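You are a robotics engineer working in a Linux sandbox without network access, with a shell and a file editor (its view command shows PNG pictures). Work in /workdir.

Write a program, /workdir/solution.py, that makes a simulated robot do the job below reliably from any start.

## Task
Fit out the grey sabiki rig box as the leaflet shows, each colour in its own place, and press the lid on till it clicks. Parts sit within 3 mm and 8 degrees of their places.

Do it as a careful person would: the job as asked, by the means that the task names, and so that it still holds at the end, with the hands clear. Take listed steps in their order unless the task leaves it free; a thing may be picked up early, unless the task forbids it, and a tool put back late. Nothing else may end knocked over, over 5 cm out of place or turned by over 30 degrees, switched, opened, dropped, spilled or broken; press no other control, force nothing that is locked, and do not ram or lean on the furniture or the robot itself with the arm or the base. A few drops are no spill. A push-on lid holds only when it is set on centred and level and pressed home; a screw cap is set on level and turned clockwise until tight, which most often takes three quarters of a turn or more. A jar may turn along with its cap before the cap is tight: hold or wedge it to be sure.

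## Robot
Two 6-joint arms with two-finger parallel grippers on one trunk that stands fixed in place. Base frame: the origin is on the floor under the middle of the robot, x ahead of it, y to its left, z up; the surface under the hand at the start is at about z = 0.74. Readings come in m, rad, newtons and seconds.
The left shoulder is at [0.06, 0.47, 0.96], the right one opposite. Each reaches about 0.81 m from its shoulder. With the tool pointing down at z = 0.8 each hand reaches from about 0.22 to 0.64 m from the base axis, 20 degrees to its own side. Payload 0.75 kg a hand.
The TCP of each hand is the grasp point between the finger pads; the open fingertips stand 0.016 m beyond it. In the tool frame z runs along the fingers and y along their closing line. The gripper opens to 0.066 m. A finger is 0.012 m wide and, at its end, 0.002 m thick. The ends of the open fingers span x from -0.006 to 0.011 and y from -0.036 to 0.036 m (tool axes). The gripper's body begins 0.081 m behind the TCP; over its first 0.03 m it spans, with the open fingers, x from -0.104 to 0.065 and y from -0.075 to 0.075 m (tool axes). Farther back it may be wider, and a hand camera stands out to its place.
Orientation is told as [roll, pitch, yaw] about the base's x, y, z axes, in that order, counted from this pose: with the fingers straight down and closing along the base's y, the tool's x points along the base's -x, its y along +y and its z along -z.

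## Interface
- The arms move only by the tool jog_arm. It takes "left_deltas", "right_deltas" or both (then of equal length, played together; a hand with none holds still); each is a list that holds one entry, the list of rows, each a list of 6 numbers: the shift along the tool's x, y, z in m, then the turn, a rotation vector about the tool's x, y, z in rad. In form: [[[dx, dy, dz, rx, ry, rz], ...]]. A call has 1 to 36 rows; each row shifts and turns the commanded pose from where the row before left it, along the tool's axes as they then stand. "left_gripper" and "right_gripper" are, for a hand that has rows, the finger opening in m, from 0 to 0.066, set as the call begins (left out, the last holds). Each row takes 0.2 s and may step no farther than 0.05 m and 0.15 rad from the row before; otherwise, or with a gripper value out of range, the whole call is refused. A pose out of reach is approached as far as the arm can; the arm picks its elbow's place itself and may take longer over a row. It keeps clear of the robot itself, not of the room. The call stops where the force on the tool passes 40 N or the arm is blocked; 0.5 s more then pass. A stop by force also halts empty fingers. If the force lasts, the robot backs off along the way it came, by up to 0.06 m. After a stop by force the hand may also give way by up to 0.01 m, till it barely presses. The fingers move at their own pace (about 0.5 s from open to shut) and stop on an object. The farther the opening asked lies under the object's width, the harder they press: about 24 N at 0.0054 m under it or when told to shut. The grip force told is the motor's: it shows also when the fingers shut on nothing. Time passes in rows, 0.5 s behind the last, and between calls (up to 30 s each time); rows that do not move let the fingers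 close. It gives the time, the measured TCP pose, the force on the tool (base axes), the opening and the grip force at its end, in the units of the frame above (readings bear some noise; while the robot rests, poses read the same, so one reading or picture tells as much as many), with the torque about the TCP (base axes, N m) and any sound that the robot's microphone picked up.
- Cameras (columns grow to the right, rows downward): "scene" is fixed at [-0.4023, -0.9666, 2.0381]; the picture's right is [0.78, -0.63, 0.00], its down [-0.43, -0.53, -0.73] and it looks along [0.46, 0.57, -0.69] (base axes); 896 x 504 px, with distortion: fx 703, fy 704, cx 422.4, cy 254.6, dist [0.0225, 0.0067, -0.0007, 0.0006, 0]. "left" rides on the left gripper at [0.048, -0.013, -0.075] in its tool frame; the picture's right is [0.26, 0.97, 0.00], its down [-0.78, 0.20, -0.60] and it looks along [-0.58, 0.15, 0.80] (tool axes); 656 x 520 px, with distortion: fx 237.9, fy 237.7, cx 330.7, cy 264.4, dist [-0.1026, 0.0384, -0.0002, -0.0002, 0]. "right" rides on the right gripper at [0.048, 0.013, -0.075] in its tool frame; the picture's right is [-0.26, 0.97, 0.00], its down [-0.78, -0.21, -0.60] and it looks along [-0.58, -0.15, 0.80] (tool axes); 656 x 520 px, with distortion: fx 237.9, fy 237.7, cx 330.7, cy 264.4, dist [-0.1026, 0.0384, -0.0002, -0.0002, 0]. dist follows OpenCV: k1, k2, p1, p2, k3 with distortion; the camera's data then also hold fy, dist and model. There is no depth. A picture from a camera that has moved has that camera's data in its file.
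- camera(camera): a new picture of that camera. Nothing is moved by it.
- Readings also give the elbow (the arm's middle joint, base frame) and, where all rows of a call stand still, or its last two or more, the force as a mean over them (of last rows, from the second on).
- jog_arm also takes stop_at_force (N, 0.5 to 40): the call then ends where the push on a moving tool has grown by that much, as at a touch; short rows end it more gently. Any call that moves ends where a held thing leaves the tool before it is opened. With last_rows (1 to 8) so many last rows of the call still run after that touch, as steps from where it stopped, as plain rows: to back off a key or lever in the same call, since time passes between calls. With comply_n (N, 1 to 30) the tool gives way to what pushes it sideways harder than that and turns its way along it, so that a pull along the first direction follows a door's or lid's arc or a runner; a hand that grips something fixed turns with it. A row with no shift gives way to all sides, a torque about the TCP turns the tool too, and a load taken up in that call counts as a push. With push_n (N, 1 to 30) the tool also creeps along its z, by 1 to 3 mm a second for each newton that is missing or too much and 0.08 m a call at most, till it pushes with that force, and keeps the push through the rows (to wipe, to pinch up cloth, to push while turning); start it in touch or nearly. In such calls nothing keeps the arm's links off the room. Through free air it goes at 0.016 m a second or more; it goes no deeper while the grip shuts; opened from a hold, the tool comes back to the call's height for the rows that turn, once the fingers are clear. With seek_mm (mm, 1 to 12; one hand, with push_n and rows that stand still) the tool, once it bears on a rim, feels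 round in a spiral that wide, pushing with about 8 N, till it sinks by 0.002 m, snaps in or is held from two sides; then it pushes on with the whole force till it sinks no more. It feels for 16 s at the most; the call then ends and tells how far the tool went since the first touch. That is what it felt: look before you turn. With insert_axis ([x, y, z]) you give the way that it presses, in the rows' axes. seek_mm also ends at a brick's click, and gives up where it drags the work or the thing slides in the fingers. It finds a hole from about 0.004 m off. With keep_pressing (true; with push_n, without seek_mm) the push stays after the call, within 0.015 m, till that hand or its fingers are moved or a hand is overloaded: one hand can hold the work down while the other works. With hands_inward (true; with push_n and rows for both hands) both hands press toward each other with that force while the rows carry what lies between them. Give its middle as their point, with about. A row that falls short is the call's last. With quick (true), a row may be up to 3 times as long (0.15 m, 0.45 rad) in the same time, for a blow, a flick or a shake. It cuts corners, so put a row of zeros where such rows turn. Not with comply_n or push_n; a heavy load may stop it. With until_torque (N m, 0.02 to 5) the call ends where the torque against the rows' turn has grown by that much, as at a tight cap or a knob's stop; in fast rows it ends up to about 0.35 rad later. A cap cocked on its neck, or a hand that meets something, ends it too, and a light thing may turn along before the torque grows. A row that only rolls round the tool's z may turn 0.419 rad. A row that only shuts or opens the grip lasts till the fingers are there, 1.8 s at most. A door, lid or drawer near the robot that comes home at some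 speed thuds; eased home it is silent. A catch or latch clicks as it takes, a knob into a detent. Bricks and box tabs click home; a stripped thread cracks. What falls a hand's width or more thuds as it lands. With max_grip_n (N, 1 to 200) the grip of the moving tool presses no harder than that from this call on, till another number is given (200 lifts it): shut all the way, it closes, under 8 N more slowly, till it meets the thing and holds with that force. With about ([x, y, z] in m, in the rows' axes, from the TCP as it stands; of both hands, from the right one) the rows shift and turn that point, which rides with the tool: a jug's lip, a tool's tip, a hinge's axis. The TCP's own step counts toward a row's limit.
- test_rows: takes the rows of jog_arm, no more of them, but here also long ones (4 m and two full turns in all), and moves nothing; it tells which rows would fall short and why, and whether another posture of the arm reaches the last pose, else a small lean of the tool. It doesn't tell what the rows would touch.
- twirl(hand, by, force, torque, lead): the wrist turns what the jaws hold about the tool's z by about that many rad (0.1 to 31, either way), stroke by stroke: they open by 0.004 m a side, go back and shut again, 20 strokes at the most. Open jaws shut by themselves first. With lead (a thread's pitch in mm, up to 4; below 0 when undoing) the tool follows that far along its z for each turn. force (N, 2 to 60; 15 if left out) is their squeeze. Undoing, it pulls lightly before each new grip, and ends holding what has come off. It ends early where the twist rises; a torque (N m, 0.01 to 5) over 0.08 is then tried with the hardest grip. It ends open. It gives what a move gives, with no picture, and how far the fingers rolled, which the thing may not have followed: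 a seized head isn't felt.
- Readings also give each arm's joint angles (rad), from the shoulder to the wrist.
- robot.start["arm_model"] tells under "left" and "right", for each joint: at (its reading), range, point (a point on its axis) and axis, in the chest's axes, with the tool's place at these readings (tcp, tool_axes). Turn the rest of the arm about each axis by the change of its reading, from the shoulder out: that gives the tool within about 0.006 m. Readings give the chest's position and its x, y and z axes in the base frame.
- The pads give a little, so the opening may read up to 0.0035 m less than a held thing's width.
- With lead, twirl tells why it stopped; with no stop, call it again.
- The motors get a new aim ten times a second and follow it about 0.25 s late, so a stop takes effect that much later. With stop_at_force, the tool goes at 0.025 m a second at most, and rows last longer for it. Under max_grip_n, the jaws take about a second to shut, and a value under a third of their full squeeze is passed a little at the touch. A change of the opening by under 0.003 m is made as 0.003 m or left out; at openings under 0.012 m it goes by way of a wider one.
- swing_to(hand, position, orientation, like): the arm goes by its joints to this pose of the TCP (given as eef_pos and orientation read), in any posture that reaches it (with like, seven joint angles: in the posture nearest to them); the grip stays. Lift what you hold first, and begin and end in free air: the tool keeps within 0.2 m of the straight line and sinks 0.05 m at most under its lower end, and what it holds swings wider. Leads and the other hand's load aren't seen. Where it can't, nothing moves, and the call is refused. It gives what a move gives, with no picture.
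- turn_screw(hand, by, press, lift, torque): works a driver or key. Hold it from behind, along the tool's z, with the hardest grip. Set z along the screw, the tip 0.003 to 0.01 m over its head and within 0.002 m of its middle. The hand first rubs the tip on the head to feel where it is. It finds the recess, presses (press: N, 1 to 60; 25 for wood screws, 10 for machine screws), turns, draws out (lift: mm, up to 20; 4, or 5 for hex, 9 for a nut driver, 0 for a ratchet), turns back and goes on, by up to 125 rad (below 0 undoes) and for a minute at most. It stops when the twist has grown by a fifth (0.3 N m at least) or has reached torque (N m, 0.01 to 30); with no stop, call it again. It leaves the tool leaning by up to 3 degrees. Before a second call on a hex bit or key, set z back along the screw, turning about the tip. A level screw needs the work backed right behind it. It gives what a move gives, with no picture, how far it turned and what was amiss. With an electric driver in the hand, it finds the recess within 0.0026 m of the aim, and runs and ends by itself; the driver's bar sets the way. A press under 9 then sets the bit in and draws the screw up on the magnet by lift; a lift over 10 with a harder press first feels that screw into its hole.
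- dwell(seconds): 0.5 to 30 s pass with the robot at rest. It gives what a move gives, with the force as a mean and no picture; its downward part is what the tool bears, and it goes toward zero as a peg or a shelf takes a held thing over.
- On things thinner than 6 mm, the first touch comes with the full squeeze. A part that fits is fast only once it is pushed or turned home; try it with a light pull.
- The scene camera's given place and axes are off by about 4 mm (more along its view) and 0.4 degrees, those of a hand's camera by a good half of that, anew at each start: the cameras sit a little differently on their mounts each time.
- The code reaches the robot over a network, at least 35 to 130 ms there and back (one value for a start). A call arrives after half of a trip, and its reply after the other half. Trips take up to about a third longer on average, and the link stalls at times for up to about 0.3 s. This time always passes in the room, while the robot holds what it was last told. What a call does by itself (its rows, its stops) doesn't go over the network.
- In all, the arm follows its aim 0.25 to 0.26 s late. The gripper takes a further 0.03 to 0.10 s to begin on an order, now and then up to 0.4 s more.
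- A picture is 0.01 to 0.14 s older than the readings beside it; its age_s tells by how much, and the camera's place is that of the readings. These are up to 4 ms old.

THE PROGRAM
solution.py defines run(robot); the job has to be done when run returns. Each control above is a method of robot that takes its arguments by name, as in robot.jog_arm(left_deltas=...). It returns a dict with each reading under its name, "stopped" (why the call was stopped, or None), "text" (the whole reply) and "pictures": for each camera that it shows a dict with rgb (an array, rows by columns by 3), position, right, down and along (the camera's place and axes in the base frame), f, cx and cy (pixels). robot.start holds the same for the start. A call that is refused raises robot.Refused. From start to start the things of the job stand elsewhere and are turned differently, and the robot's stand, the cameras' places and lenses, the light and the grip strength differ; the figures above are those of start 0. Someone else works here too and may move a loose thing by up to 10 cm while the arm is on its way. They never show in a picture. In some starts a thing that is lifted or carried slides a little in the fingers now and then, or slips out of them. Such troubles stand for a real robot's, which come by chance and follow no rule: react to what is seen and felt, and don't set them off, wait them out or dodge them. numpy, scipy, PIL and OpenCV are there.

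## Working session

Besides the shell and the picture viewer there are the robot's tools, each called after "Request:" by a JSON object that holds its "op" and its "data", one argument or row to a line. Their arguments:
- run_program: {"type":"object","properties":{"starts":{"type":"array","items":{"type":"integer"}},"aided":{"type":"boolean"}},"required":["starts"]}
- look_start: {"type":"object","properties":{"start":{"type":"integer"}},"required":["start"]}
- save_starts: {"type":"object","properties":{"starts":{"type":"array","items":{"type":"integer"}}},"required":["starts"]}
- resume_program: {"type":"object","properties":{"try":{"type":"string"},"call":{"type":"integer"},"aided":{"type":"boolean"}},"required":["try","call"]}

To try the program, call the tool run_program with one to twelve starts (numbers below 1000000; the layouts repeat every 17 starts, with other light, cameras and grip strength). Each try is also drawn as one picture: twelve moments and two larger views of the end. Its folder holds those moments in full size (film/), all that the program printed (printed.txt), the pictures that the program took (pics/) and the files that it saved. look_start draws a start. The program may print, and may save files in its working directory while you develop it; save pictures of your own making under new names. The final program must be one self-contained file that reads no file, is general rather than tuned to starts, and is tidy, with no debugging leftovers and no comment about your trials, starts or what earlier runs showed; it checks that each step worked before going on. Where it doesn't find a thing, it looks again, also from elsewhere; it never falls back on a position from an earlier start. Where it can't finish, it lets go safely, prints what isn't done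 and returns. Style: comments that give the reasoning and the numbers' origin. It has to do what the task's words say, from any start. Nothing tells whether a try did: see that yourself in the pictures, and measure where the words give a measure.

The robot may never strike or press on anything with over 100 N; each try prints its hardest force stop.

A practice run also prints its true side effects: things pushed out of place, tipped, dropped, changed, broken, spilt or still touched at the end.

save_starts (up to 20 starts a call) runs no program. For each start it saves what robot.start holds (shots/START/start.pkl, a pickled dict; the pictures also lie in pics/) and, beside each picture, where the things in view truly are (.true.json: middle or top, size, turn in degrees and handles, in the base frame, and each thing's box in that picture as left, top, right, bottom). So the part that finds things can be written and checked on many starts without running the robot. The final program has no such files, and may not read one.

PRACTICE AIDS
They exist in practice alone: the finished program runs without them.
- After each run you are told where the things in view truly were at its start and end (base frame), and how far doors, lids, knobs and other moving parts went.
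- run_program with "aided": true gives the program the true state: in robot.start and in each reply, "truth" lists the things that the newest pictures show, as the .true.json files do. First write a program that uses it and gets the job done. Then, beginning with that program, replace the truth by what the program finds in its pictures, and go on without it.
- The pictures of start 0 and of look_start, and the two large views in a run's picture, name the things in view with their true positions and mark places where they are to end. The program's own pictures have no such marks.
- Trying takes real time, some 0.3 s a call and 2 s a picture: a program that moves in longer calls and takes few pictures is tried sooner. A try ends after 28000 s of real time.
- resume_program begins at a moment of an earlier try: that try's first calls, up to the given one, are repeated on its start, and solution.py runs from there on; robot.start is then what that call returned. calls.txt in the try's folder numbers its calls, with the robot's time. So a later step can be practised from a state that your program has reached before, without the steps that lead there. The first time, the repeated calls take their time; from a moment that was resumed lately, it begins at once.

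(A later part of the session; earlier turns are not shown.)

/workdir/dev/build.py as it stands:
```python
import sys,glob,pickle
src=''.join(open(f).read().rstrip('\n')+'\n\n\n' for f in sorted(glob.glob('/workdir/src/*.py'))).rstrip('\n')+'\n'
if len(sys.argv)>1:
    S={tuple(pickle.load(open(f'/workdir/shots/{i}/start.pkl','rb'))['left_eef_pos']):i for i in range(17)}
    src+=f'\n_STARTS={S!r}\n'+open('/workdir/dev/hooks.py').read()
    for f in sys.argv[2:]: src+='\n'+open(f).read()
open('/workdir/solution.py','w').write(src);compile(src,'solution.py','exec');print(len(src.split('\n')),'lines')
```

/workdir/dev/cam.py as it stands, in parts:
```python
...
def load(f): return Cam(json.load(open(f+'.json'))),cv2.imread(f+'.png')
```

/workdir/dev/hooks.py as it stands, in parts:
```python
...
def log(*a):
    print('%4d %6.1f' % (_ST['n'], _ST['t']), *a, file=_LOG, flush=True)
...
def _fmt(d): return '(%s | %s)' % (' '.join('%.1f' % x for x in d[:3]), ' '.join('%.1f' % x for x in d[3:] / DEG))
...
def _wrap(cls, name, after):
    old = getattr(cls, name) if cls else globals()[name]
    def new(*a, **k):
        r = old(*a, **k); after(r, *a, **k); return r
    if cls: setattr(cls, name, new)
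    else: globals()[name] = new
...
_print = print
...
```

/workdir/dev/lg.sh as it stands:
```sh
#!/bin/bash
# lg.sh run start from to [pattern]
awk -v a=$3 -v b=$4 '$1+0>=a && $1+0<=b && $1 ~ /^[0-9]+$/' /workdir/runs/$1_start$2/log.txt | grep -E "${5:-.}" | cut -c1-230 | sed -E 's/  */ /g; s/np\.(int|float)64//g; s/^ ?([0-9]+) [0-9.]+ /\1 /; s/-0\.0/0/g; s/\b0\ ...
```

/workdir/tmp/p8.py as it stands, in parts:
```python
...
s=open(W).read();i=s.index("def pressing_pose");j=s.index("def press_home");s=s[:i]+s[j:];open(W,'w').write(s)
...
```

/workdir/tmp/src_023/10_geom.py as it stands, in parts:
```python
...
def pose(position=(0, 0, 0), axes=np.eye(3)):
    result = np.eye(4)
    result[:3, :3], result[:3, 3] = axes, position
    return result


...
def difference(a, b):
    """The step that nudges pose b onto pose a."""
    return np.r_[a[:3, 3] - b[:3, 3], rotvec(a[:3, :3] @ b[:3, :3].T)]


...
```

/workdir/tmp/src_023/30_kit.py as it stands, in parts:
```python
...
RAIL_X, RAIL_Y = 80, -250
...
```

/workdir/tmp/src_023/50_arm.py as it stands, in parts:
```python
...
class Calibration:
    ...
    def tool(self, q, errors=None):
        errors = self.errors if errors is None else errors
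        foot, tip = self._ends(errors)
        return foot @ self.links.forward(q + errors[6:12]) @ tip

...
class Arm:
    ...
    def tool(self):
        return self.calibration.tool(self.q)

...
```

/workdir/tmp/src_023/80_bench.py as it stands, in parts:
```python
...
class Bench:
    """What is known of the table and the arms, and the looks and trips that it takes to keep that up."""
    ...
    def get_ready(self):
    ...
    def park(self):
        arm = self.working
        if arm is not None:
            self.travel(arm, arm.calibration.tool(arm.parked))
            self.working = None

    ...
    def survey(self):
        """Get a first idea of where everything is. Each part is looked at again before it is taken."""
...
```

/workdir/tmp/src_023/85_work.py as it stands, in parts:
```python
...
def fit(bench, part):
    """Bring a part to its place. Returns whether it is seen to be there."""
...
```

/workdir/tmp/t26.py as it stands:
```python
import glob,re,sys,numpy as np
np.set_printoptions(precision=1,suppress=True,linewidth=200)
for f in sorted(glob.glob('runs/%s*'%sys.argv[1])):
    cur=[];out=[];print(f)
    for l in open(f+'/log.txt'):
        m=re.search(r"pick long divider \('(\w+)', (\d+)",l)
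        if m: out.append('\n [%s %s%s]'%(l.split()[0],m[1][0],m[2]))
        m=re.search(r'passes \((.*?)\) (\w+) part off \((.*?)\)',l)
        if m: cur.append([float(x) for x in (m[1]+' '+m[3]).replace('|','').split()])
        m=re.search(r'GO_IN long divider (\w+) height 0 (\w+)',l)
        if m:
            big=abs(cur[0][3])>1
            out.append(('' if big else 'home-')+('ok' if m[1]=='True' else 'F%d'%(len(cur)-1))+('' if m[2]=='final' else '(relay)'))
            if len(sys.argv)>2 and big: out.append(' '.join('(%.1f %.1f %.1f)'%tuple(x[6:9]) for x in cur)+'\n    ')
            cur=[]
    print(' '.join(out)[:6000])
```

```bash
cd /workdir && python3 tmp/t26.py 024_start115 v | cut -c1-200; python3 tmp/t26.py 024_start172 v | head -28| cut -c1-200;  python3 tmp/t26.py 024_start179 v | head -22| cut -c1-200
```

```text
runs/024_start115

 [19 r582] F2 (-1.5 -1.3 17.9) (1.4 -0.6 18.9) (4.0 -1.7 12.5)
     F1 (0.0 0.1 21.1) (3.3 -1.1 18.9)
     F1 (-0.3 -1.3 18.8) (4.1 -1.1 18.1)
     F4 (0.6 -0.6 18.6) (2.7 -0.3 19.7) (4.4 -0.6 13.5) (5.3 -0.7 12.8) (5.3 0.7 8.9)
     F0 (-4.9 0.5 16.9)
     ok (-0.7 1.0 21.8) (0.7 2.3 19.0) (-0.9 3.3 8.1) (-0.6 4.7 3.8) (0.3 3.9 0.5)
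     
 [71 r584] home-ok 
 [83 r582] F2 (-0.4 -0.1 23.1) (0.6 2.6 22.9) (3.0 2.3 15.1)
     F2 (-1.2 -0.4 21.1) (0.8 0.6 19.5) (2.7 3.4 15.3)
     F0 (-3.8 -5.3 25.4)
     F0 (-6.6 -10.1 20.1)
     F0 (-7.6 -6.8 16.4)
     F0 (-8.6 -6.9 20.9)
     F0 (-8.2 -10.3 17.5)
     home-F1(relay) home-F1(relay) home-F1(relay) home-F1(relay) home-F1(relay) home-F1(relay) home-F1(relay)
runs/024_start172

 [19 r582] ok (-0.7 -0.2 21.4) (-0.3 2.6 19.7) (-0.1 1.7 7.1) (0.4 2.4 3.6) (0.4 3.2 2.6)
     
 [44 r582] home-ok 
 [56 r582] ok (-1.8 -0.2 21.1) (1.0 0.7 19.1) (-1.7 1.3 5.7) (-0.8 2.6 3.2) (-1.0 2.7 2.7)
     
 [89 r584] home-ok 
 [104 r582] ok (-1.9 -1.3 17.6) (0.8 2.2 18.4) (-0.4 3.0 10.3) (0.3 1.5 1.4) (0.4 1.2 0.5)
     
 [123 r582] home-F0 home-ok 
 [140 r582] F4 (0.7 -0.4 21.0) (2.0 2.0 22.9) (0.7 2.8 12.8) (1.9 4.2 11.8) (3.1 4.3 11.6)
     F3 (0.0 -2.5 20.0) (1.8 1.6 21.2) (0.9 2.2 12.5) (3.1 4.5 11.5)
     F1 (1.7 -1.7 19.3) (3.7 1.2 20.3)
     F4 (1.8 -0.7 21.8) (3.5 1.1 20.2) (0.1 3.8 12.2) (3.4 4.3 11.4) (4.0 5.5 11.3)
     F3 (-1.1 -1.3 21.7) (-0.5 1.5 20.8) (1.5 4.3 11.4) (1.4 4.1 10.8)
     F3 (-0.1 0.3 18.3) (-0.4 4.2 20.4) (0.6 5.0 13.1) (2.5 6.0 10.1)
     F4 (0.1 -2.7 20.6) (1.8 2.0 20.6) (3.1 1.5 7.7) (3.2 1.4 7.6) (3.3 1.5 7.1)
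     home-F1(relay) home-ok(relay) 
 [226 r582] F4 (0.1 0.2 23.4) (2.1 1.7 22.6) (1.0 4.0 9.6) (1.5 3.5 9.4) (1.8 2.8 8.4)
     F4 (-1.7 -1.0 20.2) (0.0 1.3 19.1) (-0.3 3.0 11.9) (0.9 3.6 8.2) (1.7 1.8 7.4)
     F4 (-1.7 -1.0 17.8) (0.5 2.0 18.9) (0.2 3.3 9.0) (0.3 3.8 8.0) (1.7 2.7 8.6)
     F4 (0.0 -1.4 17.7) (1.3 1.5 19.4) (1.3 2.4 9.3) (2.2 2.6 7.9) (2.2 3.4 8.3)
     F4 (-2.7 0.0 19.0) (-1.3 2.5 19.5) (-0.8 2.9 11.8) (-1.0 4.0 10.3) (1.1 3.5 8.3)
     F4 (0.7 0.7 22.0) (-0.5 3.7 18.4) (1.2 4.2 9.0) (0.1 4.3 8.3) (1.8 3.6 7.8)
     F4 (-1.5 -2.5 18.6) (-0.3 0.6 19.0) (-0.1 0.7 10.8) (0.9 0.7 8.0) (1.7 0.1 6.6)
     home-ok(relay) 
 [315 r582] F4 (1.8 0.2 21.5) (1.4 2.1 20.6) (0.8 4.1 12.5) (2.2 3.0 8.1) (2.4 2.6 8.4)
runs/024_start179

 [32 r582] ok (-0.8 -1.2 20.4) (2.0 0.5 17.0) (0.5 -0.1 5.3) (1.1 -0.5 2.3) (1.1 -0.4 1.8)
     
 [56 r582] home-ok 
 [70 r582] ok (-0.8 -1.3 20.6) (-0.0 1.3 19.3) (-1.5 1.3 6.2) (-1.4 2.0 0.8) (-0.5 1.5 0.7)
     
 [87 r582] home-ok 
 [102 r582] 
 [106 r582] F2 (1.5 1.6 23.1) (2.6 3.3 23.4) (3.8 4.2 13.7)
     F3 (-0.3 -0.8 20.2) (1.3 2.3 19.4) (0.6 3.8 12.9) (2.1 4.6 11.3)
     F3 (0.9 0.4 23.5) (2.1 2.7 21.1) (0.9 4.3 12.7) (2.0 4.9 10.6)
     F3 (1.6 -0.3 20.3) (2.1 3.9 22.0) (2.5 4.9 13.2) (2.8 5.2 10.1)
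     F3 (-0.6 -0.9 18.6) (0.9 2.4 22.2) (-1.0 4.4 13.5) (1.0 4.6 10.5)
     F4 (0.4 0.3 19.7) (0.7 4.5 21.3) (1.7 4.5 13.1) (1.2 4.7 9.5) (2.6 2.6 6.2)
     F4 (-0.5 -1.4 20.3) (1.0 1.0 22.7) (-0.0 2.1 13.6) (0.1 2.7 8.3) (-0.1 2.9 8.1)
     home-ok(relay) 
 [183 r582] F4 (1.7 0.1 22.6) (1.5 1.9 21.7) (0.3 4.1 13.7) (1.2 4.6 11.1) (1.9 4.8 11.1)
     F4 (-0.8 -0.7 19.7) (0.4 2.5 19.8) (1.2 3.1 11.3) (2.2 3.5 11.0) (2.7 4.2 10.8)
     F3 (-0.4 -0.4 21.2) (0.1 1.5 20.2) (1.1 4.2 11.8) (1.6 5.0 11.0)
     F3 (-0.2 0.2 20.5) (2.2 2.8 20.9) (1.5 4.8 12.1) (2.3 5.6 11.1)
     F3 (-1.8 -0.7 19.3) (-1.5 3.9 21.5) (0.7 3.2 12.0) (1.2 4.0 11.4)
```

```bash
cd /workdir && dev/lg.sh 024 172 104 166 "see|load|lined|look|confirm|pick|travel" | cut -c1-190
```

```text
104 look r score 0.52 news (1.0 1.3 -0.7 | 0.2 0.5 0.4) off (2.5 1.6 1.1 | 0 0.4 0.8)
104 confirm long divider 0.81/476 0.79/459 0.76/479 0.75/287 0.80/395 moved (0.7 0.1 0 | -0.1 5.1 0.1) (2, 0.15)
104 pick long divider ('right', 582, 3.0, 0)
105 travel r [82. -258. 75.] z [08 0.38 -0.92] q [0.26 0.82 1.11 0.44 1.24 1.7 ]
106 look r score 0.51 * news (-0.8 -1.6 -2.3 | -0.1 0.7 0.2) off (0.1 -0.3 -1.8 | -0.2 0.3 0.3)
106 see long divider True 0.78/279 moved (-0.1 0.1 0 | 0 -0.2 -0.1) at [80.6 -249.8 16. ] (2, 0.15)
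109 look r score 0.51 news (-0.1 -0.7 0.4 | 0.1 -0.1 -0.2) off (0 0.1 0.3 | 0 0.2 0.2)
109 see long divider True 0.86/138 moved (0 0 0 | -0.1 -0.5 -0.2) at [80.6 -249.8 16. ] (2, 0.15)
110 travel r [-11. -8. 79.] z [0. 0.34 -0.94] q [0.77 0.96 0.8 0.28 1.16 2.27]
111 look r score 0.56 * news (6.1 -3.9 -1.7 | -0.3 -0.8 -1.5) off (5.5 -3.4 -1.4 | -0.3 -0.9 -1.6)
111 load 0.17 0.89/162 from grip (-0.1 0.1 0.4 | -0.1 -0.1 0.3) at [-5. -4.3 59.2]
113 look r score 0.55 news (-0.3 -0.3 -0.7 | 0 -0.2 -0.1) off (0.6 -1.8 -0.1 | 0.1 -0.2 -0.2)
113 load 0.17 0.89/162 from grip (-0.1 0.3 0.4 | -0.4 -0.1 0.1) at [-10.2 -2.7 47.9]
115 look r score 0.53 news (0.7 -0.7 -0.1 | 0 -0.2 -0.1) off (-0.3 0.1 0.7 | 0 0.1 0.1)
115 load 0.17 0.90/162 from grip (-0.1 0 0.4 | -0.1 -0.1 0.5) at [-11.5 -0.8 48.7]
115 lined up part off (-0.5 -0.8 28.7 | -2.8 0.5 -0.1)
123 look r score 0.50 * news (-1.1 -1.9 -0.9 | -0.2 0.2 -0.4) off (-0.4 -0.8 6.7 | 0.1 -0.4 -0.1)
123 confirm long divider 0.82/457 0.80/460 0.81/278 0.78/274 0.82/406 moved (-0.7 0.1 0 | 0 4.7 0.2) (2, 0.15)
123 pick long divider ('right', 582, 3.0, 0)
124 travel r [-10. -8. 79.] z [08 0.38 -0.92] q [0.74 1.02 0.7 0.4 1.26 2.21]
125 look r score 0.53 news (-0.8 -1.2 1.5 | 0.1 0 -0.1) off (-1.1 -2.5 0.2 | -0.1 0.1 -0.1)
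125 see long divider True 0.90/416 moved (-0.8 0 0 | 0 2.8 -0.1) at [-12.5 0.2 20. ] (2, 0.15)
128 look r score 0.55 * news (1.5 -1.7 1.9 | 0.2 -0.3 0.1) off (0.8 -1.2 -2.5 | 0.2 -0.6 0.7)
128 see long divider True 0.90/94 moved (0.3 0 0 | 0 -0.3 -0.1) at [-12.2 0.2 20. ] (2, 0.15)
129 travel r [80. -259. 59.] z [-0. 0.38 -0.92] q [0.29 0.81 1.2 0.46 1.1 1.63]
130 look r score 0.47 ** news (-2.4 4.2 2.7 | 0.6 0.7 1.0) off (0.2 4.4 2.6 | 0.6 0.3 1.1)
130 load 0.17 0.64/157 from grip (-0.1 -0.1 0.4 | -0.1 -0.1 0) at [79.9 -245.4 45.7]
135 look r score 0.57 news (0.9 0.2 1.4 | 0.1 0.1 0) off (0.3 0.2 -1.6 | 0.2 0.5 -0.1)
135 load 0.08 0.83/157 from grip (-0.1 -0.2 0.4 | -0.1 -0.1 0.4) at [80.1 -249.8 28.9]
135 lined up part off (0.1 0.2 12.9 | 0.2 0.7 -0.5)
140 look r score 0.54 * news (1.1 2.8 -4.9 | 0.9 0.9 0.5) off (3.9 2.5 -2.6 | 0.7 0.3 0.4)
140 confirm long divider 0.78/415 0.77/284 0.71/281 0.64/276 0.80/314 moved (0 0.1 -0.1 | 0 -0.1 0) (2, 0.15)
140 pick long divider ('right', 582, 3.0, 0)
141 travel r [80. -258. 75.] z [0. 0.38 -0.92] q [0.29 0.75 1.24 0.42 1.08 1.67]
142 look r score 0.53 news (-0.3 -1.1 -0.8 | 0.2 -0.2 0.1) off (0.1 0.8 -3.0 | 0.1 -0.1 0.2)
142 see long divider True 0.83/290 moved (0.1 -1.4 0 | -0.1 -0.8 0.2) at [80.1 -251.3 15.9] (2, 0.15)
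145 look r score 0.61 news (0 0.4 0.9 | 0 -0.1 0) off (0.8 0.8 2.1 | 0.3 -0.1 0.2)
145 see long divider True 0.87/141 moved (0.6 0 0 | -0.1 1.7 0) at [80.7 -251.3 15.9] (2, 0.15)
146 travel r [-11. -7. 81.] z [-0. 0.34 -0.94] q [0.78 0.98 0.74 0.27 1.19 2.29]
147 look r score 0.53 * news (6.3 -2.2 0.4 | -0.5 -1.0 -2.3) off (5.5 -1.8 -0.5 | -0.7 -0.9 -2.3)
147 load 0.17 0.90/165 from grip (-0.1 0.1 0.4 | 0 -0.1 0.2) at [-4.8 -3. 60. ]
149 look r score 0.52 news (-0.2 0.1 -0.4 | -0.2 -0.1 -0.1) off (-0.3 0.2 1.4 | -0.2 -0.3 0)
149 load 0.17 0.91/165 from grip (-0.1 0.1 0.4 | 0 -0.1 0.3) at [-11.2 -0.8 49.3]
149 lined up part off (-0.2 -0.8 29.3 | -3.0 -0.2 0)
158 look r score 0.58 news (-0.7 -0.1 -0.7 | 0 0.1 0.1) off (-2.1 -1.3 -3.0 | -0.4 0.4 0.1)
158 load 0.08 0.86/165 from grip (0 0.2 0 | -0.7 0.2 -1.0) at [-13.2 -2.4 45.4]
160 look r score 0.53 news (-1.0 0.7 -0.3 | -0.1 -0.1 0.2) off (-0.2 0 2.4 | 0.1 -0.3 0.3)
160 load 0.08 0.87/164 from grip (0 0.2 0 | -0.3 0.1 -0.9) at [-11.1 -0.9 50.4]
160 lined up part off (-0.1 -0.9 30.4 | -2.8 0.1 0.3)
```

```bash
cd /workdir && python3 dev/show.py 024 172 142,145,147,149 1 && cat src/20_vision.py | sed -n 1,245p
```

```text
# ------------------------------------------------------------------ pictures

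class View:
    """A picture with its lens and the pose of its camera (columns: right, down, along)."""

    def __init__(self, picture):
        self.rgb = np.asarray(picture["rgb"])[:, :, :3].astype(np.float32)
        self.size = np.array(self.rgb.shape[1::-1])
        self.focal = np.array([picture["f"], picture.get("fy", picture["f"])])
        self.middle = np.array([picture["cx"], picture["cy"]])
        self.lens = np.array(picture.get("dist", np.zeros(5)), float)
        axes = np.array([picture["right"], picture["down"], picture["along"]], float).T
        self.told = pose(1000 * np.array(picture["position"]), squared_up(axes))
        self.pose = self.told
        self.hand = []          # the bodies that ride with the camera and hide part of its picture

    @property
    def eye(self):
        return self.pose[:3, 3]

    def _distort(self, flat):
        k1, k2, p1, p2, k3 = self.lens
        x, y = flat[..., 0], flat[..., 1]
        r = x * x + y * y
        gain = 1 + r * (k1 + r * (k2 + r * k3))
        return np.stack([x * gain + 2 * p1 * x * y + p2 * (r + 2 * x * x),
                         y * gain + p1 * (r + 2 * y * y) + 2 * p2 * x * y], -1)

    def pixels(self, points):
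        local = (points - self.eye) @ self.pose[:3, :3]
        return self._distort(local[..., :2] / np.maximum(local[..., 2:], 1.0)) * self.focal + self.middle

    def rays(self, pixels):
        seen = (np.asarray(pixels, float) - self.middle) / self.focal
        flat = seen.copy()
        for _ in range(12):
            flat += 0.8 * (seen - self._distort(flat))
        return unit(np.concatenate([flat, np.ones_like(flat[..., :1])], -1) @ self.pose[:3, :3].T)

    def at_height(self, pixels, z):
        rays = self.rays(pixels)
        return self.eye + rays * (z - self.eye[2]) / np.minimum(rays[..., 2:], -1e-6)

    def shows(self, pixels, margin=3):
        inside = (pixels > margin) & (pixels < (self.size - 1 - margin).astype(np.float32))
        return inside[..., 0] & inside[..., 1]

    def colours(self, pixels):
        return lookup(self.rgb, pixels)

    @functools.lru_cache(maxsize=5)
    def slopes(self, blur):
        """Gradients in x and y of the blurred picture, and that picture."""
        soft = cv2.GaussianBlur(self.rgb, (0, 0), blur)
        return cv2.Sobel(soft, -1, 1, 0, scale=0.125), cv2.Sobel(soft, -1, 0, 1, scale=0.125), soft


def lookup(image, pixels):
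    """Bilinear samples of an image at pixel positions of any shape."""
    pixels = np.asarray(pixels, np.float32)
    flat = pixels.reshape(-1, 2)
    padded = np.zeros((len(flat) // 512 * 512 + 512, 2), np.float32)
    padded[:len(flat)] = flat
    found = cv2.remap(image, padded.reshape(-1, 512, 2), None, cv2.INTER_LINEAR, borderMode=cv2.BORDER_REPLICATE)
    return found.reshape(len(padded), -1)[:len(flat)].reshape(pixels.shape[:-1] + image.shape[2:])


DARK = 12.0     # grey levels added before ratios are taken, so that grain in the shadows is no edge
GLOOM = (50, 42, 35)
SHADOW = 0.6    # the hand's shadow takes up to half of the light off a part


class Edges:
    """The visible edge points of some bodies, each with the change of colour expected across it.

    Colour changes are ratios, so they hold under any brightness and colour cast. With 'shadow',
    either side may also lie in a shadow that deep (a logarithm), such as the hand casts on a part.
    """

    def __init__(self, view, bodies, others, most=1200, side=1.2, shun=(), shadow=0.0):
        points, runs, lots = [], [], []
        for body in bodies:
            shape = body.shape
            facing = ((carry(inverse(body.pose), view.eye) - shape.points) * shape.normals).sum(-1) > 0
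            rows = np.flatnonzero((facing[0] != facing[1]) | (facing[0] & shape.sharp))
            points.append(carry(body.pose, shape.points[rows]))
            runs.append(shape.runs[rows] @ body.pose[:3, :3].T)
            lots.append(shape.lots[rows])
        points, runs, lots = map(np.concatenate, (points, runs, lots))
        pixels = view.pixels(points)
        along = view.pixels(points + runs) - pixels
        length = np.linalg.norm(along, axis=1)
        inside = view.shows(pixels) & ((points - view.eye) @ view.pose[:3, 2] > 10)
        # About one point in 2 px is all that holds news; about half of those picked turn out hidden.
        pitch = max(2.0, np.minimum(length[inside], 8).sum() / (2 * most))
        rows = np.flatnonzero(inside & (lots < length / pitch))
        everything = list(bodies) + list(others) + list(shun)
        distance = np.linalg.norm(points[rows] - view.eye, axis=1)
        rows = rows[cast(everything, view.eye, unit(points[rows] - view.eye))[0] > distance - 0.4]
        across = unit(along[rows])[:, ::-1] * [1, -1]
        _, colour, owner = cast(everything, view.eye, view.rays(
            np.concatenate([pixels[rows] + side * across, pixels[rows] - side * across])))
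        change = np.subtract(*np.split(np.log(colour + DARK), 2))
        size = np.linalg.norm(change, axis=1)
        keep = size > 0.12
        if shun:
            # Beside a finger the finger's own outline would be taken for the edge.
            probes = np.concatenate([pixels[rows] + (side + 3) * across, pixels[rows] - (side + 3) * across])
            keep &= (cast(shun, view.eye, view.rays(probes))[2] < 0).reshape(2, -1).all(0)
        rows = rows[keep]
        self.view, self.points, self.runs, self.size = view, points[rows], runs[rows], size[keep]
        changes = [unit(change)]
        if shadow:
            # The side of a neighbouring part may be all but black in the gap between the two.
            neighbour = (owner >= len(bodies)) & np.array([body.loose for body in everything])[owner]
            gloomy = np.subtract(*np.split(np.log(np.where(neighbour[:, None], GLOOM, colour) + DARK), 2))
            changes += [0.88 * unit(change - shadow), 0.88 * unit(change + shadow), unit(gloomy)]
        self.changes = np.stack(changes, 1)[keep].astype(np.float32)

    def __len__(self):
        return len(self.points)

    def in_picture(self, motion, pivot):
        """Pixels, their derivatives by a step about the pivot, and the directions across the edges."""
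        points = carry(motion, self.points)
        pixels = self.view.pixels(points)
        by_shift = np.stack([self.view.pixels(points + 0.1 * axis) - pixels for axis in (X, Y, Z)], -1) / 0.1
        by_turn = np.cross((points - pivot)[:, None], by_shift)
        across = unit(np.einsum("nij,nj->ni", by_shift, self.runs @ motion[:3, :3].T))[:, ::-1] * [1, -1]
        return pixels, np.concatenate([by_shift, by_turn], -1), across

    def response(self, pixels, across, blur):
        """How much the picture at pixels (points x trials x 2) looks like each edge, from 0 to 1, and the raw slope."""
        gx, gy, soft = (np.ascontiguousarray(lookup(image, pixels).swapaxes(1, 2)) for image in self.view.slopes(blur))
        nx, ny = across.T.astype(np.float32)[:, :, None, None]
        slope = gx * nx + gy * ny
        scale = np.float32(2.5 * np.hypot(blur, 0.8)) / (soft + DARK)       # from a blurred step's slope to its height
        wanted = np.maximum((self.changes @ (slope * scale)).max(1), 0)
        total = ((gx * gx + gy * gy) * scale * scale).sum(1)
        # An edge of another direction or another colour change counts for little.
        strength = wanted * wanted * wanted / (total + 1e-4)
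        half = np.minimum(0.25 * self.size, 0.25).astype(np.float32)[:, None]
        return strength ** 2 / (strength ** 2 + half ** 2) * self.view.shows(pixels, 1), (self.changes @ slope).max(1)

    def measure(self, motion, pivot, reach):
        """Across each point: its derivatives by a step, and the offsets (px) and strengths of the three best edges."""
        pixels, slopes, across = self.in_picture(motion, pivot)
        offsets = np.arange(-np.ceil(reach) - 1, np.ceil(reach) + 2)
        strength, slope = self.response(pixels[:, None] + offsets[:, None] * across[:, None], across,
                                        0.8 if reach < 7 else 1.5)
        before, here, after = slope[:, :-2], slope[:, 1:-1], slope[:, 2:]
        strength = strength[:, 1:-1] * ((here > before) & (here >= after))
        place = (offsets[1:-1] + 0.5 * (before - after) / np.minimum(before + after - 2 * here, -1e-6)).clip(-99, 99)
        best = np.argsort(-strength, axis=1)[:, :3]
        return (np.einsum("ni,nij->nj", across, slopes),
                np.take_along_axis(place, best, 1), np.take_along_axis(strength, best, 1))


class Match:
    """Outcome of a fit: the pose, its covariance, and the share of the expected edges that was seen."""

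    def __init__(self, where, cov, score, count):
        self.pose, self.cov, self.score, self.count = where, cov, score, count


RANDOM = np.random.default_rng(0)


def rough_steps(edges, pivot, cov, blurs, keep):
    """The best few steps from a random search within the covariance, narrowed down blur by blur."""
    values, vectors = np.linalg.eigh(cov)
    root = vectors * np.sqrt(values.clip(0))
    pixels, slopes, across = edges.in_picture(np.eye(4), pivot)
    moves = (slopes @ root).astype(np.float32)
    sway = np.sqrt((moves ** 2).sum(1).mean(0)) + 1e-6          # px moved per standard deviation
    trials = RANDOM.normal(size=(int(np.clip(2 * sway @ sway, 900, 5000)), 6))
    trials[0] = 0
    for blur in blurs:
        places = pixels[:, None].astype(np.float32) + (moves @ trials.T.astype(np.float32)).transpose(0, 2, 1)
        score = edges.response(places, across, blur)[0].mean(0) - 0.004 * (trials ** 2).sum(1)
        ranked = trials[np.argsort(-score)]
        best = []
        for trial in ranked[:200]:
            if len(best) < 6 and all(np.linalg.norm((trial - b) * sway) > 1.5 * blur for b in best):
                best.append(trial)
        jitter = RANDOM.normal(size=(len(best), 60, 6)) * np.minimum(0.6 * blur / sway, 0.6)
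        jitter[:, 0] = 0
        trials = (np.array(best)[:, None] + jitter).reshape(-1, 6)
    return [root @ b for b in best[:keep]]


def refine(edge_sets, frame, step, cov, reaches, prior=None):
    """Fit the pose of a frame that carries the edges, seen in one view or several, starting a step away from it."""
    information = np.linalg.inv(cov)
    prior = frame if prior is None else prior
    now = nudged(frame, step)
    normal, score, count = information, 0.0, sum(map(len, edge_sets))
    if count < 8:
        return Match(now, cov, score, count)
    for reach in reaches:
        found = [edges.measure(now @ inverse(frame), now[:3, 3], reach) for edges in edge_sets if len(edges)]
        jacobian, place, strength = map(np.concatenate, zip(*found))
        off, step = difference(now, prior), np.zeros(6)
        for width in np.geomspace(reach / 2, max(reach / 5, 0.7), 6):
            miss = place - (jacobian @ step)[:, None]
            weight = strength * np.exp(-0.5 * (miss / width) ** 2)
            weight /= weight.sum(1, keepdims=True) + 0.25
            # Neighbouring points share their errors: together they count as 1 px each, not a fraction.
            scale = 1 / max(width, 1.0) ** 2
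            normal = information + scale * jacobian.T @ (weight.sum(1)[:, None] * jacobian)
            step = np.linalg.solve(normal, scale * jacobian.T @ (weight * place).sum(1) - information @ off)
        score = (strength * np.exp(-0.5 * (place - (jacobian @ step)[:, None]) ** 2)).max(1).mean()
        now = nudged(now, step)
    return Match(now, np.linalg.inv(normal), score, count)


def sway_px(edges, pivot, cov):
    """How far the edges may lie off in the picture (root mean square, px)."""
    slopes = edges.in_picture(np.eye(4), pivot)[1]
    return np.sqrt(np.einsum("nij,jk,nik->n", slopes, cov, slopes).mean())


def align(view, bodies, others, frame, cov, **options):
    """Match of the frame that carries the bodies; the bodies themselves are left where they are."""
    edges = Edges(view, bodies, others, 500, **options)
    if len(edges) < 8:
        return Match(frame, cov, 0.0, 0)
    sway = sway_px(edges, frame[:3, 3], cov)
    steps = [np.zeros(6)]
    if sway > 3:
        blurs = [blur for blur in (8.0, 5.0, 3.0, 1.5) if blur < sway / 2.5] or [1.5]
        coarse = Edges(view, bodies, others, 200, side=max(blurs[0] / 1.5, 1.2), **options)
        if len(coarse) >= 8:
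            steps += rough_steps(coarse, frame[:3, 3], cov, blurs + [1.5], 3)
    reaches = (8, 4) if sway > 3 else (5,)
    return max((refine([edges], frame, step, cov, reaches) for step in steps), key=lambda m: m.score)


def fit_body(view, body, others, cov, shun=()):
    """Match of one body near its pose."""
    rough = align(view, [body], others, body.pose, cov, shun=shun, shadow=SHADOW)
    edges = Edges(view, [Body(body.shape, rough.pose)], others, shun=shun, shadow=SHADOW)
    return refine([edges], rough.pose, np.zeros(6), cov, (4, 2.5), prior=body.pose)
```

View /workdir/tmp/a.png

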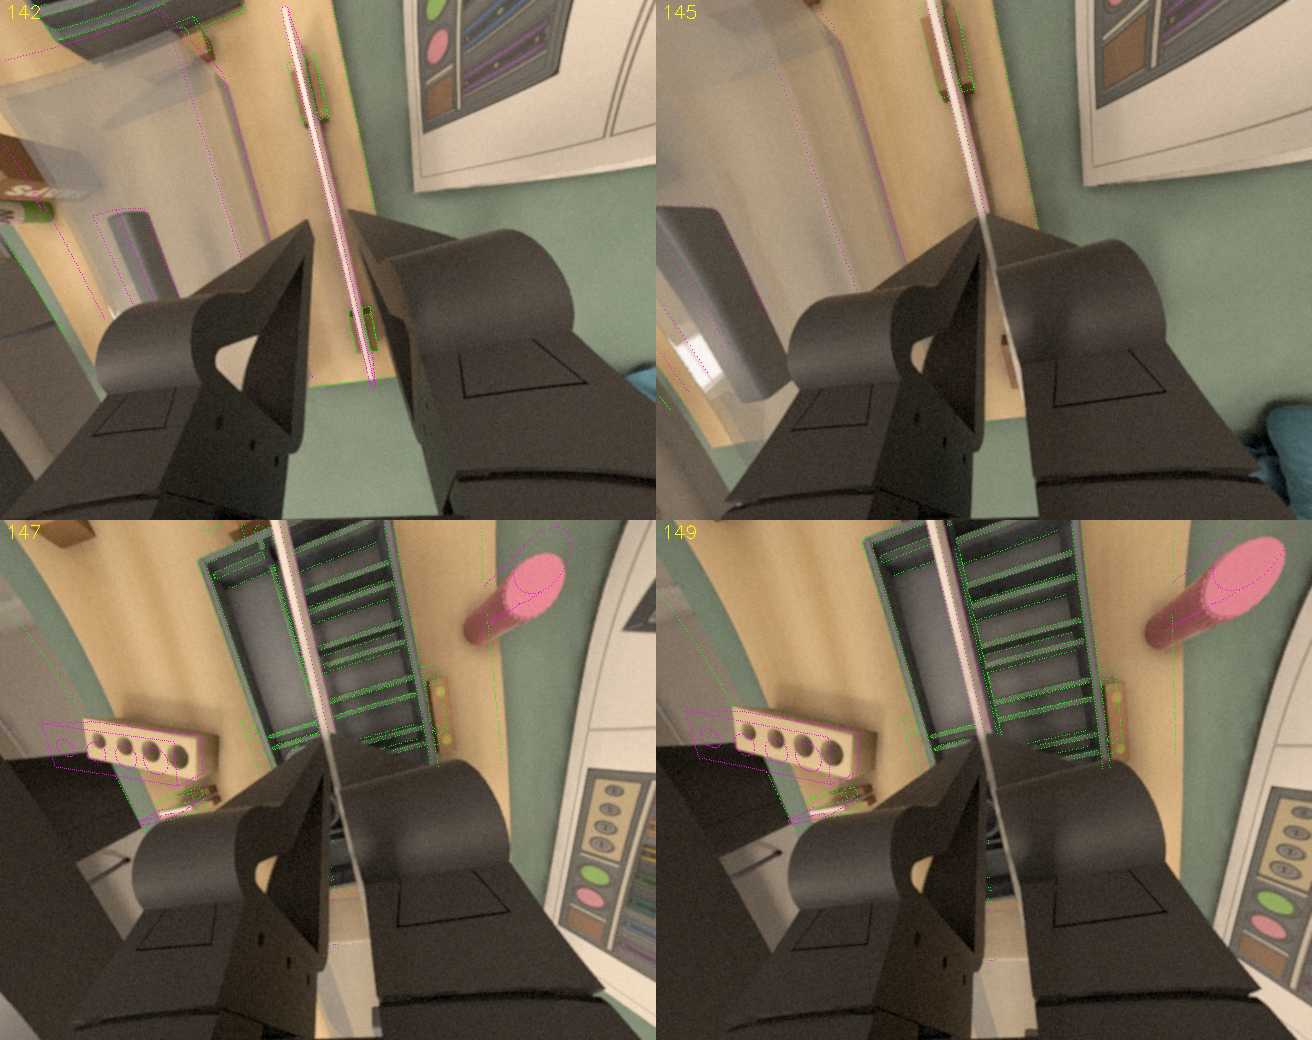

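```bash
cd /workdir && cat > dev/e7.py <<'EOF'
def _tr():
    t=_ST['truth']['long divider']
    return 1000*np.array(t['centre'])-_ST['o7'],t
def _cmp(tag,T):
    c,t=_tr()
    log('   TRUE',tag,'true-belief',(c-T[:3,3]).round(1),'true',c.round(1),'yaw',t.get('yaw'),'tilt',t.get('tilt'),'| belief',_fmt(difference(T,pose()))[-18:])
class _Done(Exception): pass
def experiment(robot):
    _ST['o7']=1000*np.array(_ST['truth']['long divider']['centre'])-(RAIL_X,RAIL_Y,16)
    _print(_ST['truth']['long divider'])
    b=Bench(robot);b.get_ready();b.survey()
    p=[p for p in b.parts if p.name=='long divider'][0];berth=p.berth
    _wrap(Bench,'see_load',lambda r,b,arm,v,m:_cmp('load',arm.tool@arm.load.pose))
    _wrap(Bench,'see',lambda r,b,v,q,*a:q is p and _cmp('see',p.pose))
    def after(r,s,o):
        _cmp('pass',s.arm.tool@s.load.pose)
    _wrap(Setting,'passes',after)
    n=[0]
    def gi(r,s,a):
        n[0]+=not r
        if n[0]>7: raise _Done
    _wrap(Setting,'go_in',gi)
    try:
        for i in range(4):
            fit(b,p)
            if i<3:
                p.berth=p.homes[0];fit(b,p);p.berth=berth
        b.park()
    except _Done: pass
EOF
python3 dev/build.py dev dev/e7.py
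```

```text
2523 lines
```

Request:
{"op": "run_program", "data": {
  "starts": [172,115],
  "aided": true
}}

```text
start 172: the program ran to its end; ended at 352 s after 161 calls; force stops 0; side effects: none; picture: runs/025_start172/film.png
truly, at the start (base frame, m): sinker rack middle [0.328, 0.04, 0.773], turned -24.0 degrees; thinnest pencil sinker middle [0.325, 0.24, 0.783], turned -90.0 degrees; thin pencil sinker middle [0.325, 0.32, 0.783], turned -90.0 degrees; thick pencil sinker middle [0.325, 0.2, 0.783], turned -90.0 degrees; thickest pencil sinker middle [0.325, 0.28, 0.783], turned -90.0 degrees; long divider middle [0.56, -0.24, 0.774], turned -90.0 degrees; short divider middle [0.34, -0.01, 0.775], turned -90.0 degrees; short divider middle [0.34, -0.055, 0.775], turned -90.0 degrees; green bead tube middle [0.32, -0.171, 0.781], turned 0.0 degrees; pink bead tube middle [0.573, 0.06, 0.781], turned 85.0 degrees; snap carton middle [0.368, -0.157, 0.782], turned 12.0 degrees; red rig winder middle [0.465, 0.229, 0.784], turned 0.0 degrees; orange rig winder middle [0.465, 0.331, 0.784], turned 0.0 degrees; yellow rig winder middle [0.465, 0.161, 0.784], turned 0.0 degrees; green rig winder middle [0.465, 0.297, 0.784], turned 0.0 degrees; teal rig winder middle [0.465, 0.365, 0.784], turned 0.0 degrees
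truly, at the end (base frame, m): sinker rack middle [0.328, 0.04, 0.773], turned -24.0 degrees; thinnest pencil sinker middle [0.325, 0.24, 0.783], turned -90.0 degrees; thin pencil sinker middle [0.325, 0.32, 0.783], turned -90.0 degrees; thick pencil sinker middle [0.325, 0.2, 0.783], turned -90.0 degrees; thickest pencil sinker middle [0.325, 0.28, 0.783], turned -90.0 degrees; long divider middle [0.464, 0.019, 0.786], turned -87.0 degrees; short divider middle [0.34, -0.01, 0.775], turned -90.0 degrees; short divider middle [0.34, -0.055, 0.775], turned -90.0 degrees; green bead tube middle [0.32, -0.171, 0.781], turned 0.0 degrees; pink bead tube middle [0.573, 0.06, 0.781], turned 85.0 degrees; snap carton middle [0.368, -0.157, 0.782], turned 12.0 degrees; red rig winder middle [0.465, 0.229, 0.785], turned -180.0 degrees; orange rig winder middle [0.465, 0.331, 0.785], turned -180.0 degrees; yellow rig winder middle [0.465, 0.161, 0.785], turned -180.0 degrees; green rig winder middle [0.465, 0.297, 0.785], turned -180.0 degrees; teal rig winder middle [0.465, 0.365, 0.785], turned -180.0 degrees
{'name': 'long divider', 'centre': [0.56, -0.24, 0.774], 'size': [0.215, 0.003, 0.032], 'yaw': -90.0, 'tilt': 0, 'foot_top_z': [0.758, 0.79]}

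start 115: the program ran to its end; ended at 275 s after 128 calls; force stops 0; side effects: rb long is still touched; picture: runs/025_start115/film.png
truly, at the start (base frame, m): sinker rack middle [0.34, 0.085, 0.773], turned -90.0 degrees; thinnest pencil sinker middle [0.325, 0.24, 0.783], turned -90.0 degrees; thin pencil sinker middle [0.325, 0.32, 0.783], turned -90.0 degrees; thick pencil sinker middle [0.325, 0.2, 0.783], turned -90.0 degrees; thickest pencil sinker middle [0.325, 0.28, 0.783], turned -90.0 degrees; long divider middle [0.56, -0.24, 0.774], turned -90.0 degrees; short divider middle [0.34, -0.01, 0.775], turned -90.0 degrees; short divider middle [0.34, -0.055, 0.775], turned -90.0 degrees; green bead tube middle [0.364, -0.159, 0.781], turned 25.0 degrees; pink bead tube middle [0.388, 0.063, 0.781], turned -6.0 degrees; snap carton middle [0.365, -0.268, 0.782], turned 59.0 degrees; red rig winder middle [0.465, 0.229, 0.784], turned 0.0 degrees; orange rig winder middle [0.465, 0.331, 0.784], turned 0.0 degrees; yellow rig winder middle [0.465, 0.161, 0.784], turned 0.0 degrees; green rig winder middle [0.465, 0.297, 0.784], turned 0.0 degrees; teal rig winder middle [0.465, 0.365, 0.784], turned 0.0 degrees
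truly, at the end (base frame, m): sinker rack middle [0.34, 0.085, 0.773], turned -90.0 degrees; thinnest pencil sinker middle [0.325, 0.24, 0.783], turned -90.0 degrees; thin pencil sinker middle [0.325, 0.32, 0.783], turned -90.0 degrees; thick pencil sinker middle [0.325, 0.2, 0.783], turned -90.0 degrees; thickest pencil sinker middle [0.325, 0.28, 0.783], turned -90.0 degrees; long divider middle [0.466, 0.033, 0.809], turned -87.0 degrees; short divider middle [0.34, -0.01, 0.775], turned -90.0 degrees; short divider middle [0.34, -0.055, 0.775], turned -90.0 degrees; green bead tube middle [0.364, -0.159, 0.781], turned 25.0 degrees; pink bead tube middle [0.388, 0.063, 0.781], turned -6.0 degrees; snap carton middle [0.365, -0.268, 0.782], turned 59.0 degrees; red rig winder middle [0.465, 0.229, 0.785], turned 180.0 degrees; orange rig winder middle [0.465, 0.331, 0.785], turned -180.0 degrees; yellow rig winder middle [0.465, 0.161, 0.785], turned 180.0 degrees; green rig winder middle [0.465, 0.297, 0.785], turned -180.0 degrees; teal rig winder middle [0.465, 0.365, 0.785], turned -180.0 degrees
{'name': 'long divider', 'centre': [0.56, -0.24, 0.774], 'size': [0.215, 0.003, 0.032], 'yaw': -90.0, 'tilt': 0, 'foot_top_z': [0.758, 0.79]}
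```

```bash
cd /workdir && for s in 172 115; do echo == $s; dev/lg.sh 025 $s 0 2000 "TRUE (load|see)|GO_IN| pick" | sed -E 's/ TRUE//; s/true-belief//; s/height 0 //; s/\| belief.*\|/ bel/; s/long divider//; s/ true \[.*\] yaw/ yaw/' | cut -c1-100 | paste - - | column -t -s$'\t' | cut -c1-170; done
```

```text
== 172
== 115bash: column: command not found
bash: column: command not found
```

```bash
cd /workdir && for s in 172 115; do echo == $s; dev/lg.sh 025 $s 0 2000 "TRUE (load|see)|GO_IN| pick" | sed -E 's/ TRUE//; s/true-belief//; s/height 0 //; s/\| belief.*\|/ bel/; s/long divider//; s/ true \[.*\] yaw/ yaw/' | cut -c1-100 | paste - - | cut -c1-170; done
```

```text
== 172
19 pick  ('right', 582, 3.0, 0)	21 see  [0.1 -0.2 0. ] yaw -90.0 tilt 0  bel 0 -0.3 0)
24 see  [-0.4 -0.2 0. ] yaw -90.0 tilt 1  bel -0.1 -0.3 0.1)	26 load  [-0.9 -0.1 -4.4] yaw -90.0 tilt 3  bel -3.0 0.2 -0.3)
28 load  [-1.7 -0.3 -5.2] yaw -90.0 tilt 3  bel -2.7 0.2 -0.2)	30 load  [-0.9 0.4 -4.6] yaw -90.0 tilt 3  bel -2.8 0.2 -0.1)
35 GO_IN  True final	44 pick  ('right', 582, 3.0, 0)
46 see  [2.7 0.7 -0. ] yaw -90.0 tilt 0  bel 0 8.9 0.2)	49 see  [1.9 -1.3 1. ] yaw -90.0 tilt 3  bel 0 9.3 0)
51 load  [0.4 -0.5 1. ] yaw -90.0 tilt 1  bel -0.2 -0.5 0)	53 GO_IN  True final
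56 pick  ('right', 582, 3.0, 0)	58 see  [-0.8 0.2 0.1] yaw -90.0 tilt 0  bel 0 -0.3 0)
61 see  [-0.3 1.2 0.1] yaw -90.0 tilt 1  bel -0.1 0.7 0)	63 load  [-1.3 1.9 -0.3] yaw -90.0 tilt 3  bel -2.7 0.1 0.1)
65 load  [-0.7 1. 0.1] yaw -90.0 tilt 3  bel -2.8 0.1 0.1)	71 GO_IN  True final
86 pick  ('right', 584, 3.0, 0)	88 see  [3.1 0.4 5. ] yaw -90.0 tilt 5  bel 0 8.7 0.1)
90 see  [3.2 0.4 5. ] yaw -90.0 tilt 5  bel 0 8.1 0)	93 see  [0.6 0.4 6. ] yaw -90.0 tilt 7  bel 0 8.3 0.1)
95 load  [1.2 -5.5 1.5] yaw -90.0 tilt 5  bel -0.3 3.2 -0.4)	97 GO_IN  True final
100 pick  ('right', 582, 3.0, 0)	102 see  [0.1 -2.4 0.1] yaw -90.0 tilt 0  bel -0.2 -1.8 0.1)
105 see  [0.1 -1.4 0.1] yaw -90.0 tilt 1  bel -0.3 -1.0 -0.2)	107 load  [-3.8 2.9 7. ] yaw -90.0 tilt 4  bel -3.4 -1.4 -2.1)
109 load  [-5. 1.9 8.7] yaw -88.0 tilt 5  bel -2.6 0.1 0)	111 load  [-4.6 2.6 7.8] yaw -88.0 tilt 5  bel -2.9 -0.1 -0.2)
116 GO_IN  True final	125 pick  ('right', 584, 3.0, 0)
127 see  [-4.4 5. 8. ] yaw -88.0 tilt 5  bel -0.1 1.7 0.1)	129 see  [-2.7 4.9 8. ] yaw -88.0 tilt 5  bel -0.1 7.3 0.1)
129 pick  ('right', 584, 3.0, 0)	131 see  [-2.1 4.9 8. ] yaw -88.0 tilt 5  bel -0.1 9.4 0.1)
134 see  [-2.5 5.9 10. ] yaw -88.0 tilt 8  bel -0.1 9.6 0.2)	136 load  [1.3 0.3 0.2] yaw -89.0 tilt 6  bel 0 3.9 1.2)
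138 GO_IN  True final	141 pick  ('right', 582, 3.0, 0)
143 see  [-0.1 3.1 0.1] yaw -90.0 tilt 0  bel -0.1 -1.5 0)	146 see  [-0.3 4.1 0.1] yaw -90.0 tilt 0  bel -0.2 -0.8 -0.1)
148 load  [-4.7 7.8 5.6] yaw -90.0 tilt 3  bel -2.4 -1.2 -2.8)	150 load  [-5.4 7.4 5.5] yaw -87.0 tilt 3  bel -2.8 0 0.1)
152 load  [-5.6 7.5 5.6] yaw -87.0 tilt 3  bel -2.4 0.2 -0.3)	157 GO_IN  True final
== 115
19 pick  ('right', 582, 3.0, 0)	21 see  [0.1 -0.3 0. ] yaw -90.0 tilt 0  bel 0 0.1 0.1)
24 see  [0.1 -0.3 0. ] yaw -90.0 tilt 0  bel 0 0.3 0)	26 load  [-0.6 0.2 -0.3] yaw -90.0 tilt 3  bel -2.8 -0.4 -0.2)
28 load  [-0. 0.4 -0.5] yaw -90.0 tilt 3  bel -2.9 -0.2 0.3)	33 GO_IN  True final
36 pick  ('right', 584, 3.0, 0)	38 see  [2.8 0.5 -0. ] yaw -90.0 tilt 0  bel 0 9.3 0)
41 see  [2.8 -0.5 2. ] yaw -90.0 tilt 4  bel 0 10.1 0.1)	43 load  [0.7 3.5 4.6] yaw -90.0 tilt 4  bel -0.1 -0.3 0.7)
45 GO_IN  True final	54 pick  ('right', 582, 3.0, 0)
56 see  [-0.1 0.7 8.1] yaw -91.0 tilt 4  bel 0.3 -0.6 -0.8)	59 see  [0.6 0.7 7.1] yaw -90.0 tilt 4  bel 0.3 -1.7 0.1)
61 load  [-0.6 1.3 5.3] yaw -90.0 tilt 1  bel -3.1 -1.3 0.6)	63 load  [-0.7 8.4 11.9] yaw -91.0 tilt 1  bel -0.7 -2.0 -3.8)
65 load  [2. 8.9 12.9] yaw -87.0 tilt 3  bel -2.3 -1.3 -0.1)	67 GO_IN  False final
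69 load  [1.6 8.4 13.6] yaw -87.0 tilt 5  bel -3.3 0.5 -0.3)	71 load  [0.9 8.1 12.8] yaw -87.0 tilt 5  bel -3.6 0.7 0.1)
73 GO_IN  False final	75 load  [0.9 8.8 13.2] yaw -86.0 tilt 3  bel -2.1 -0.7 0.4)
77 load  [1.1 7.9 12.7] yaw -87.0 tilt 4  bel -3.2 0.2 -0.1)	79 GO_IN  False final
81 load  [1.1 8.2 12.7] yaw -87.0 tilt 4  bel -2.8 0.1 0)	83 load  [1. 8.8 13.1] yaw -87.0 tilt 3  bel -2.8 -0.5 -0.2)
85 GO_IN  False final	87 load  [0.7 7.8 13.1] yaw -87.0 tilt 5  bel -3.6 0.6 0)
89 load  [0.6 8.4 12.7] yaw -87.0 tilt 4  bel -2.4 0.1 -0.2)	91 GO_IN  False final
93 load  [1.7 8.2 13.2] yaw -87.0 tilt 4  bel -2.8 0 0)	95 load  [1.6 8.3 13.1] yaw -87.0 tilt 4  bel -2.5 -0.3 -0.3)
97 GO_IN  False final	99 load  [1.3 8. 12.9] yaw -87.0 tilt 4  bel -3.0 -0.1 0)
101 load  [1.1 8.1 13.3] yaw -87.0 tilt 4  bel -2.8 0.5 -0.1)	103 GO_IN  False final
105 load  [2.7 18.3 14.7] yaw -87.0 tilt 6  bel -0.1 0.5 0.6)	107 GO_IN  True relay
109 pick  ('right', 584, 3.0, 0)	111 see  [-1.3 27.6 0. ] yaw -90.0 tilt 5  bel -0.2 -6.6 -3.4)
113 see  [-1.4 26.4 0.1] yaw -90.0 tilt 5  bel 0 -5.5 -1.1)	116 see  [-0.5 26.4 0. ] yaw -90.0 tilt 0  bel 0 -0.8 0.1)
118 load  [-1.8 22.8 -2.5] yaw -87.0 tilt 7  bel -2.4 3.0 -1.2)	120 load  [-2. 23.5 -0.1] yaw -87.0 tilt 2  bel -2.2 -3.2 0)
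122 load  [-2.1 23.7 -1.1] yaw -87.0 tilt 4  bel -2.6 0 0.2)	128 GO_IN  False final
```

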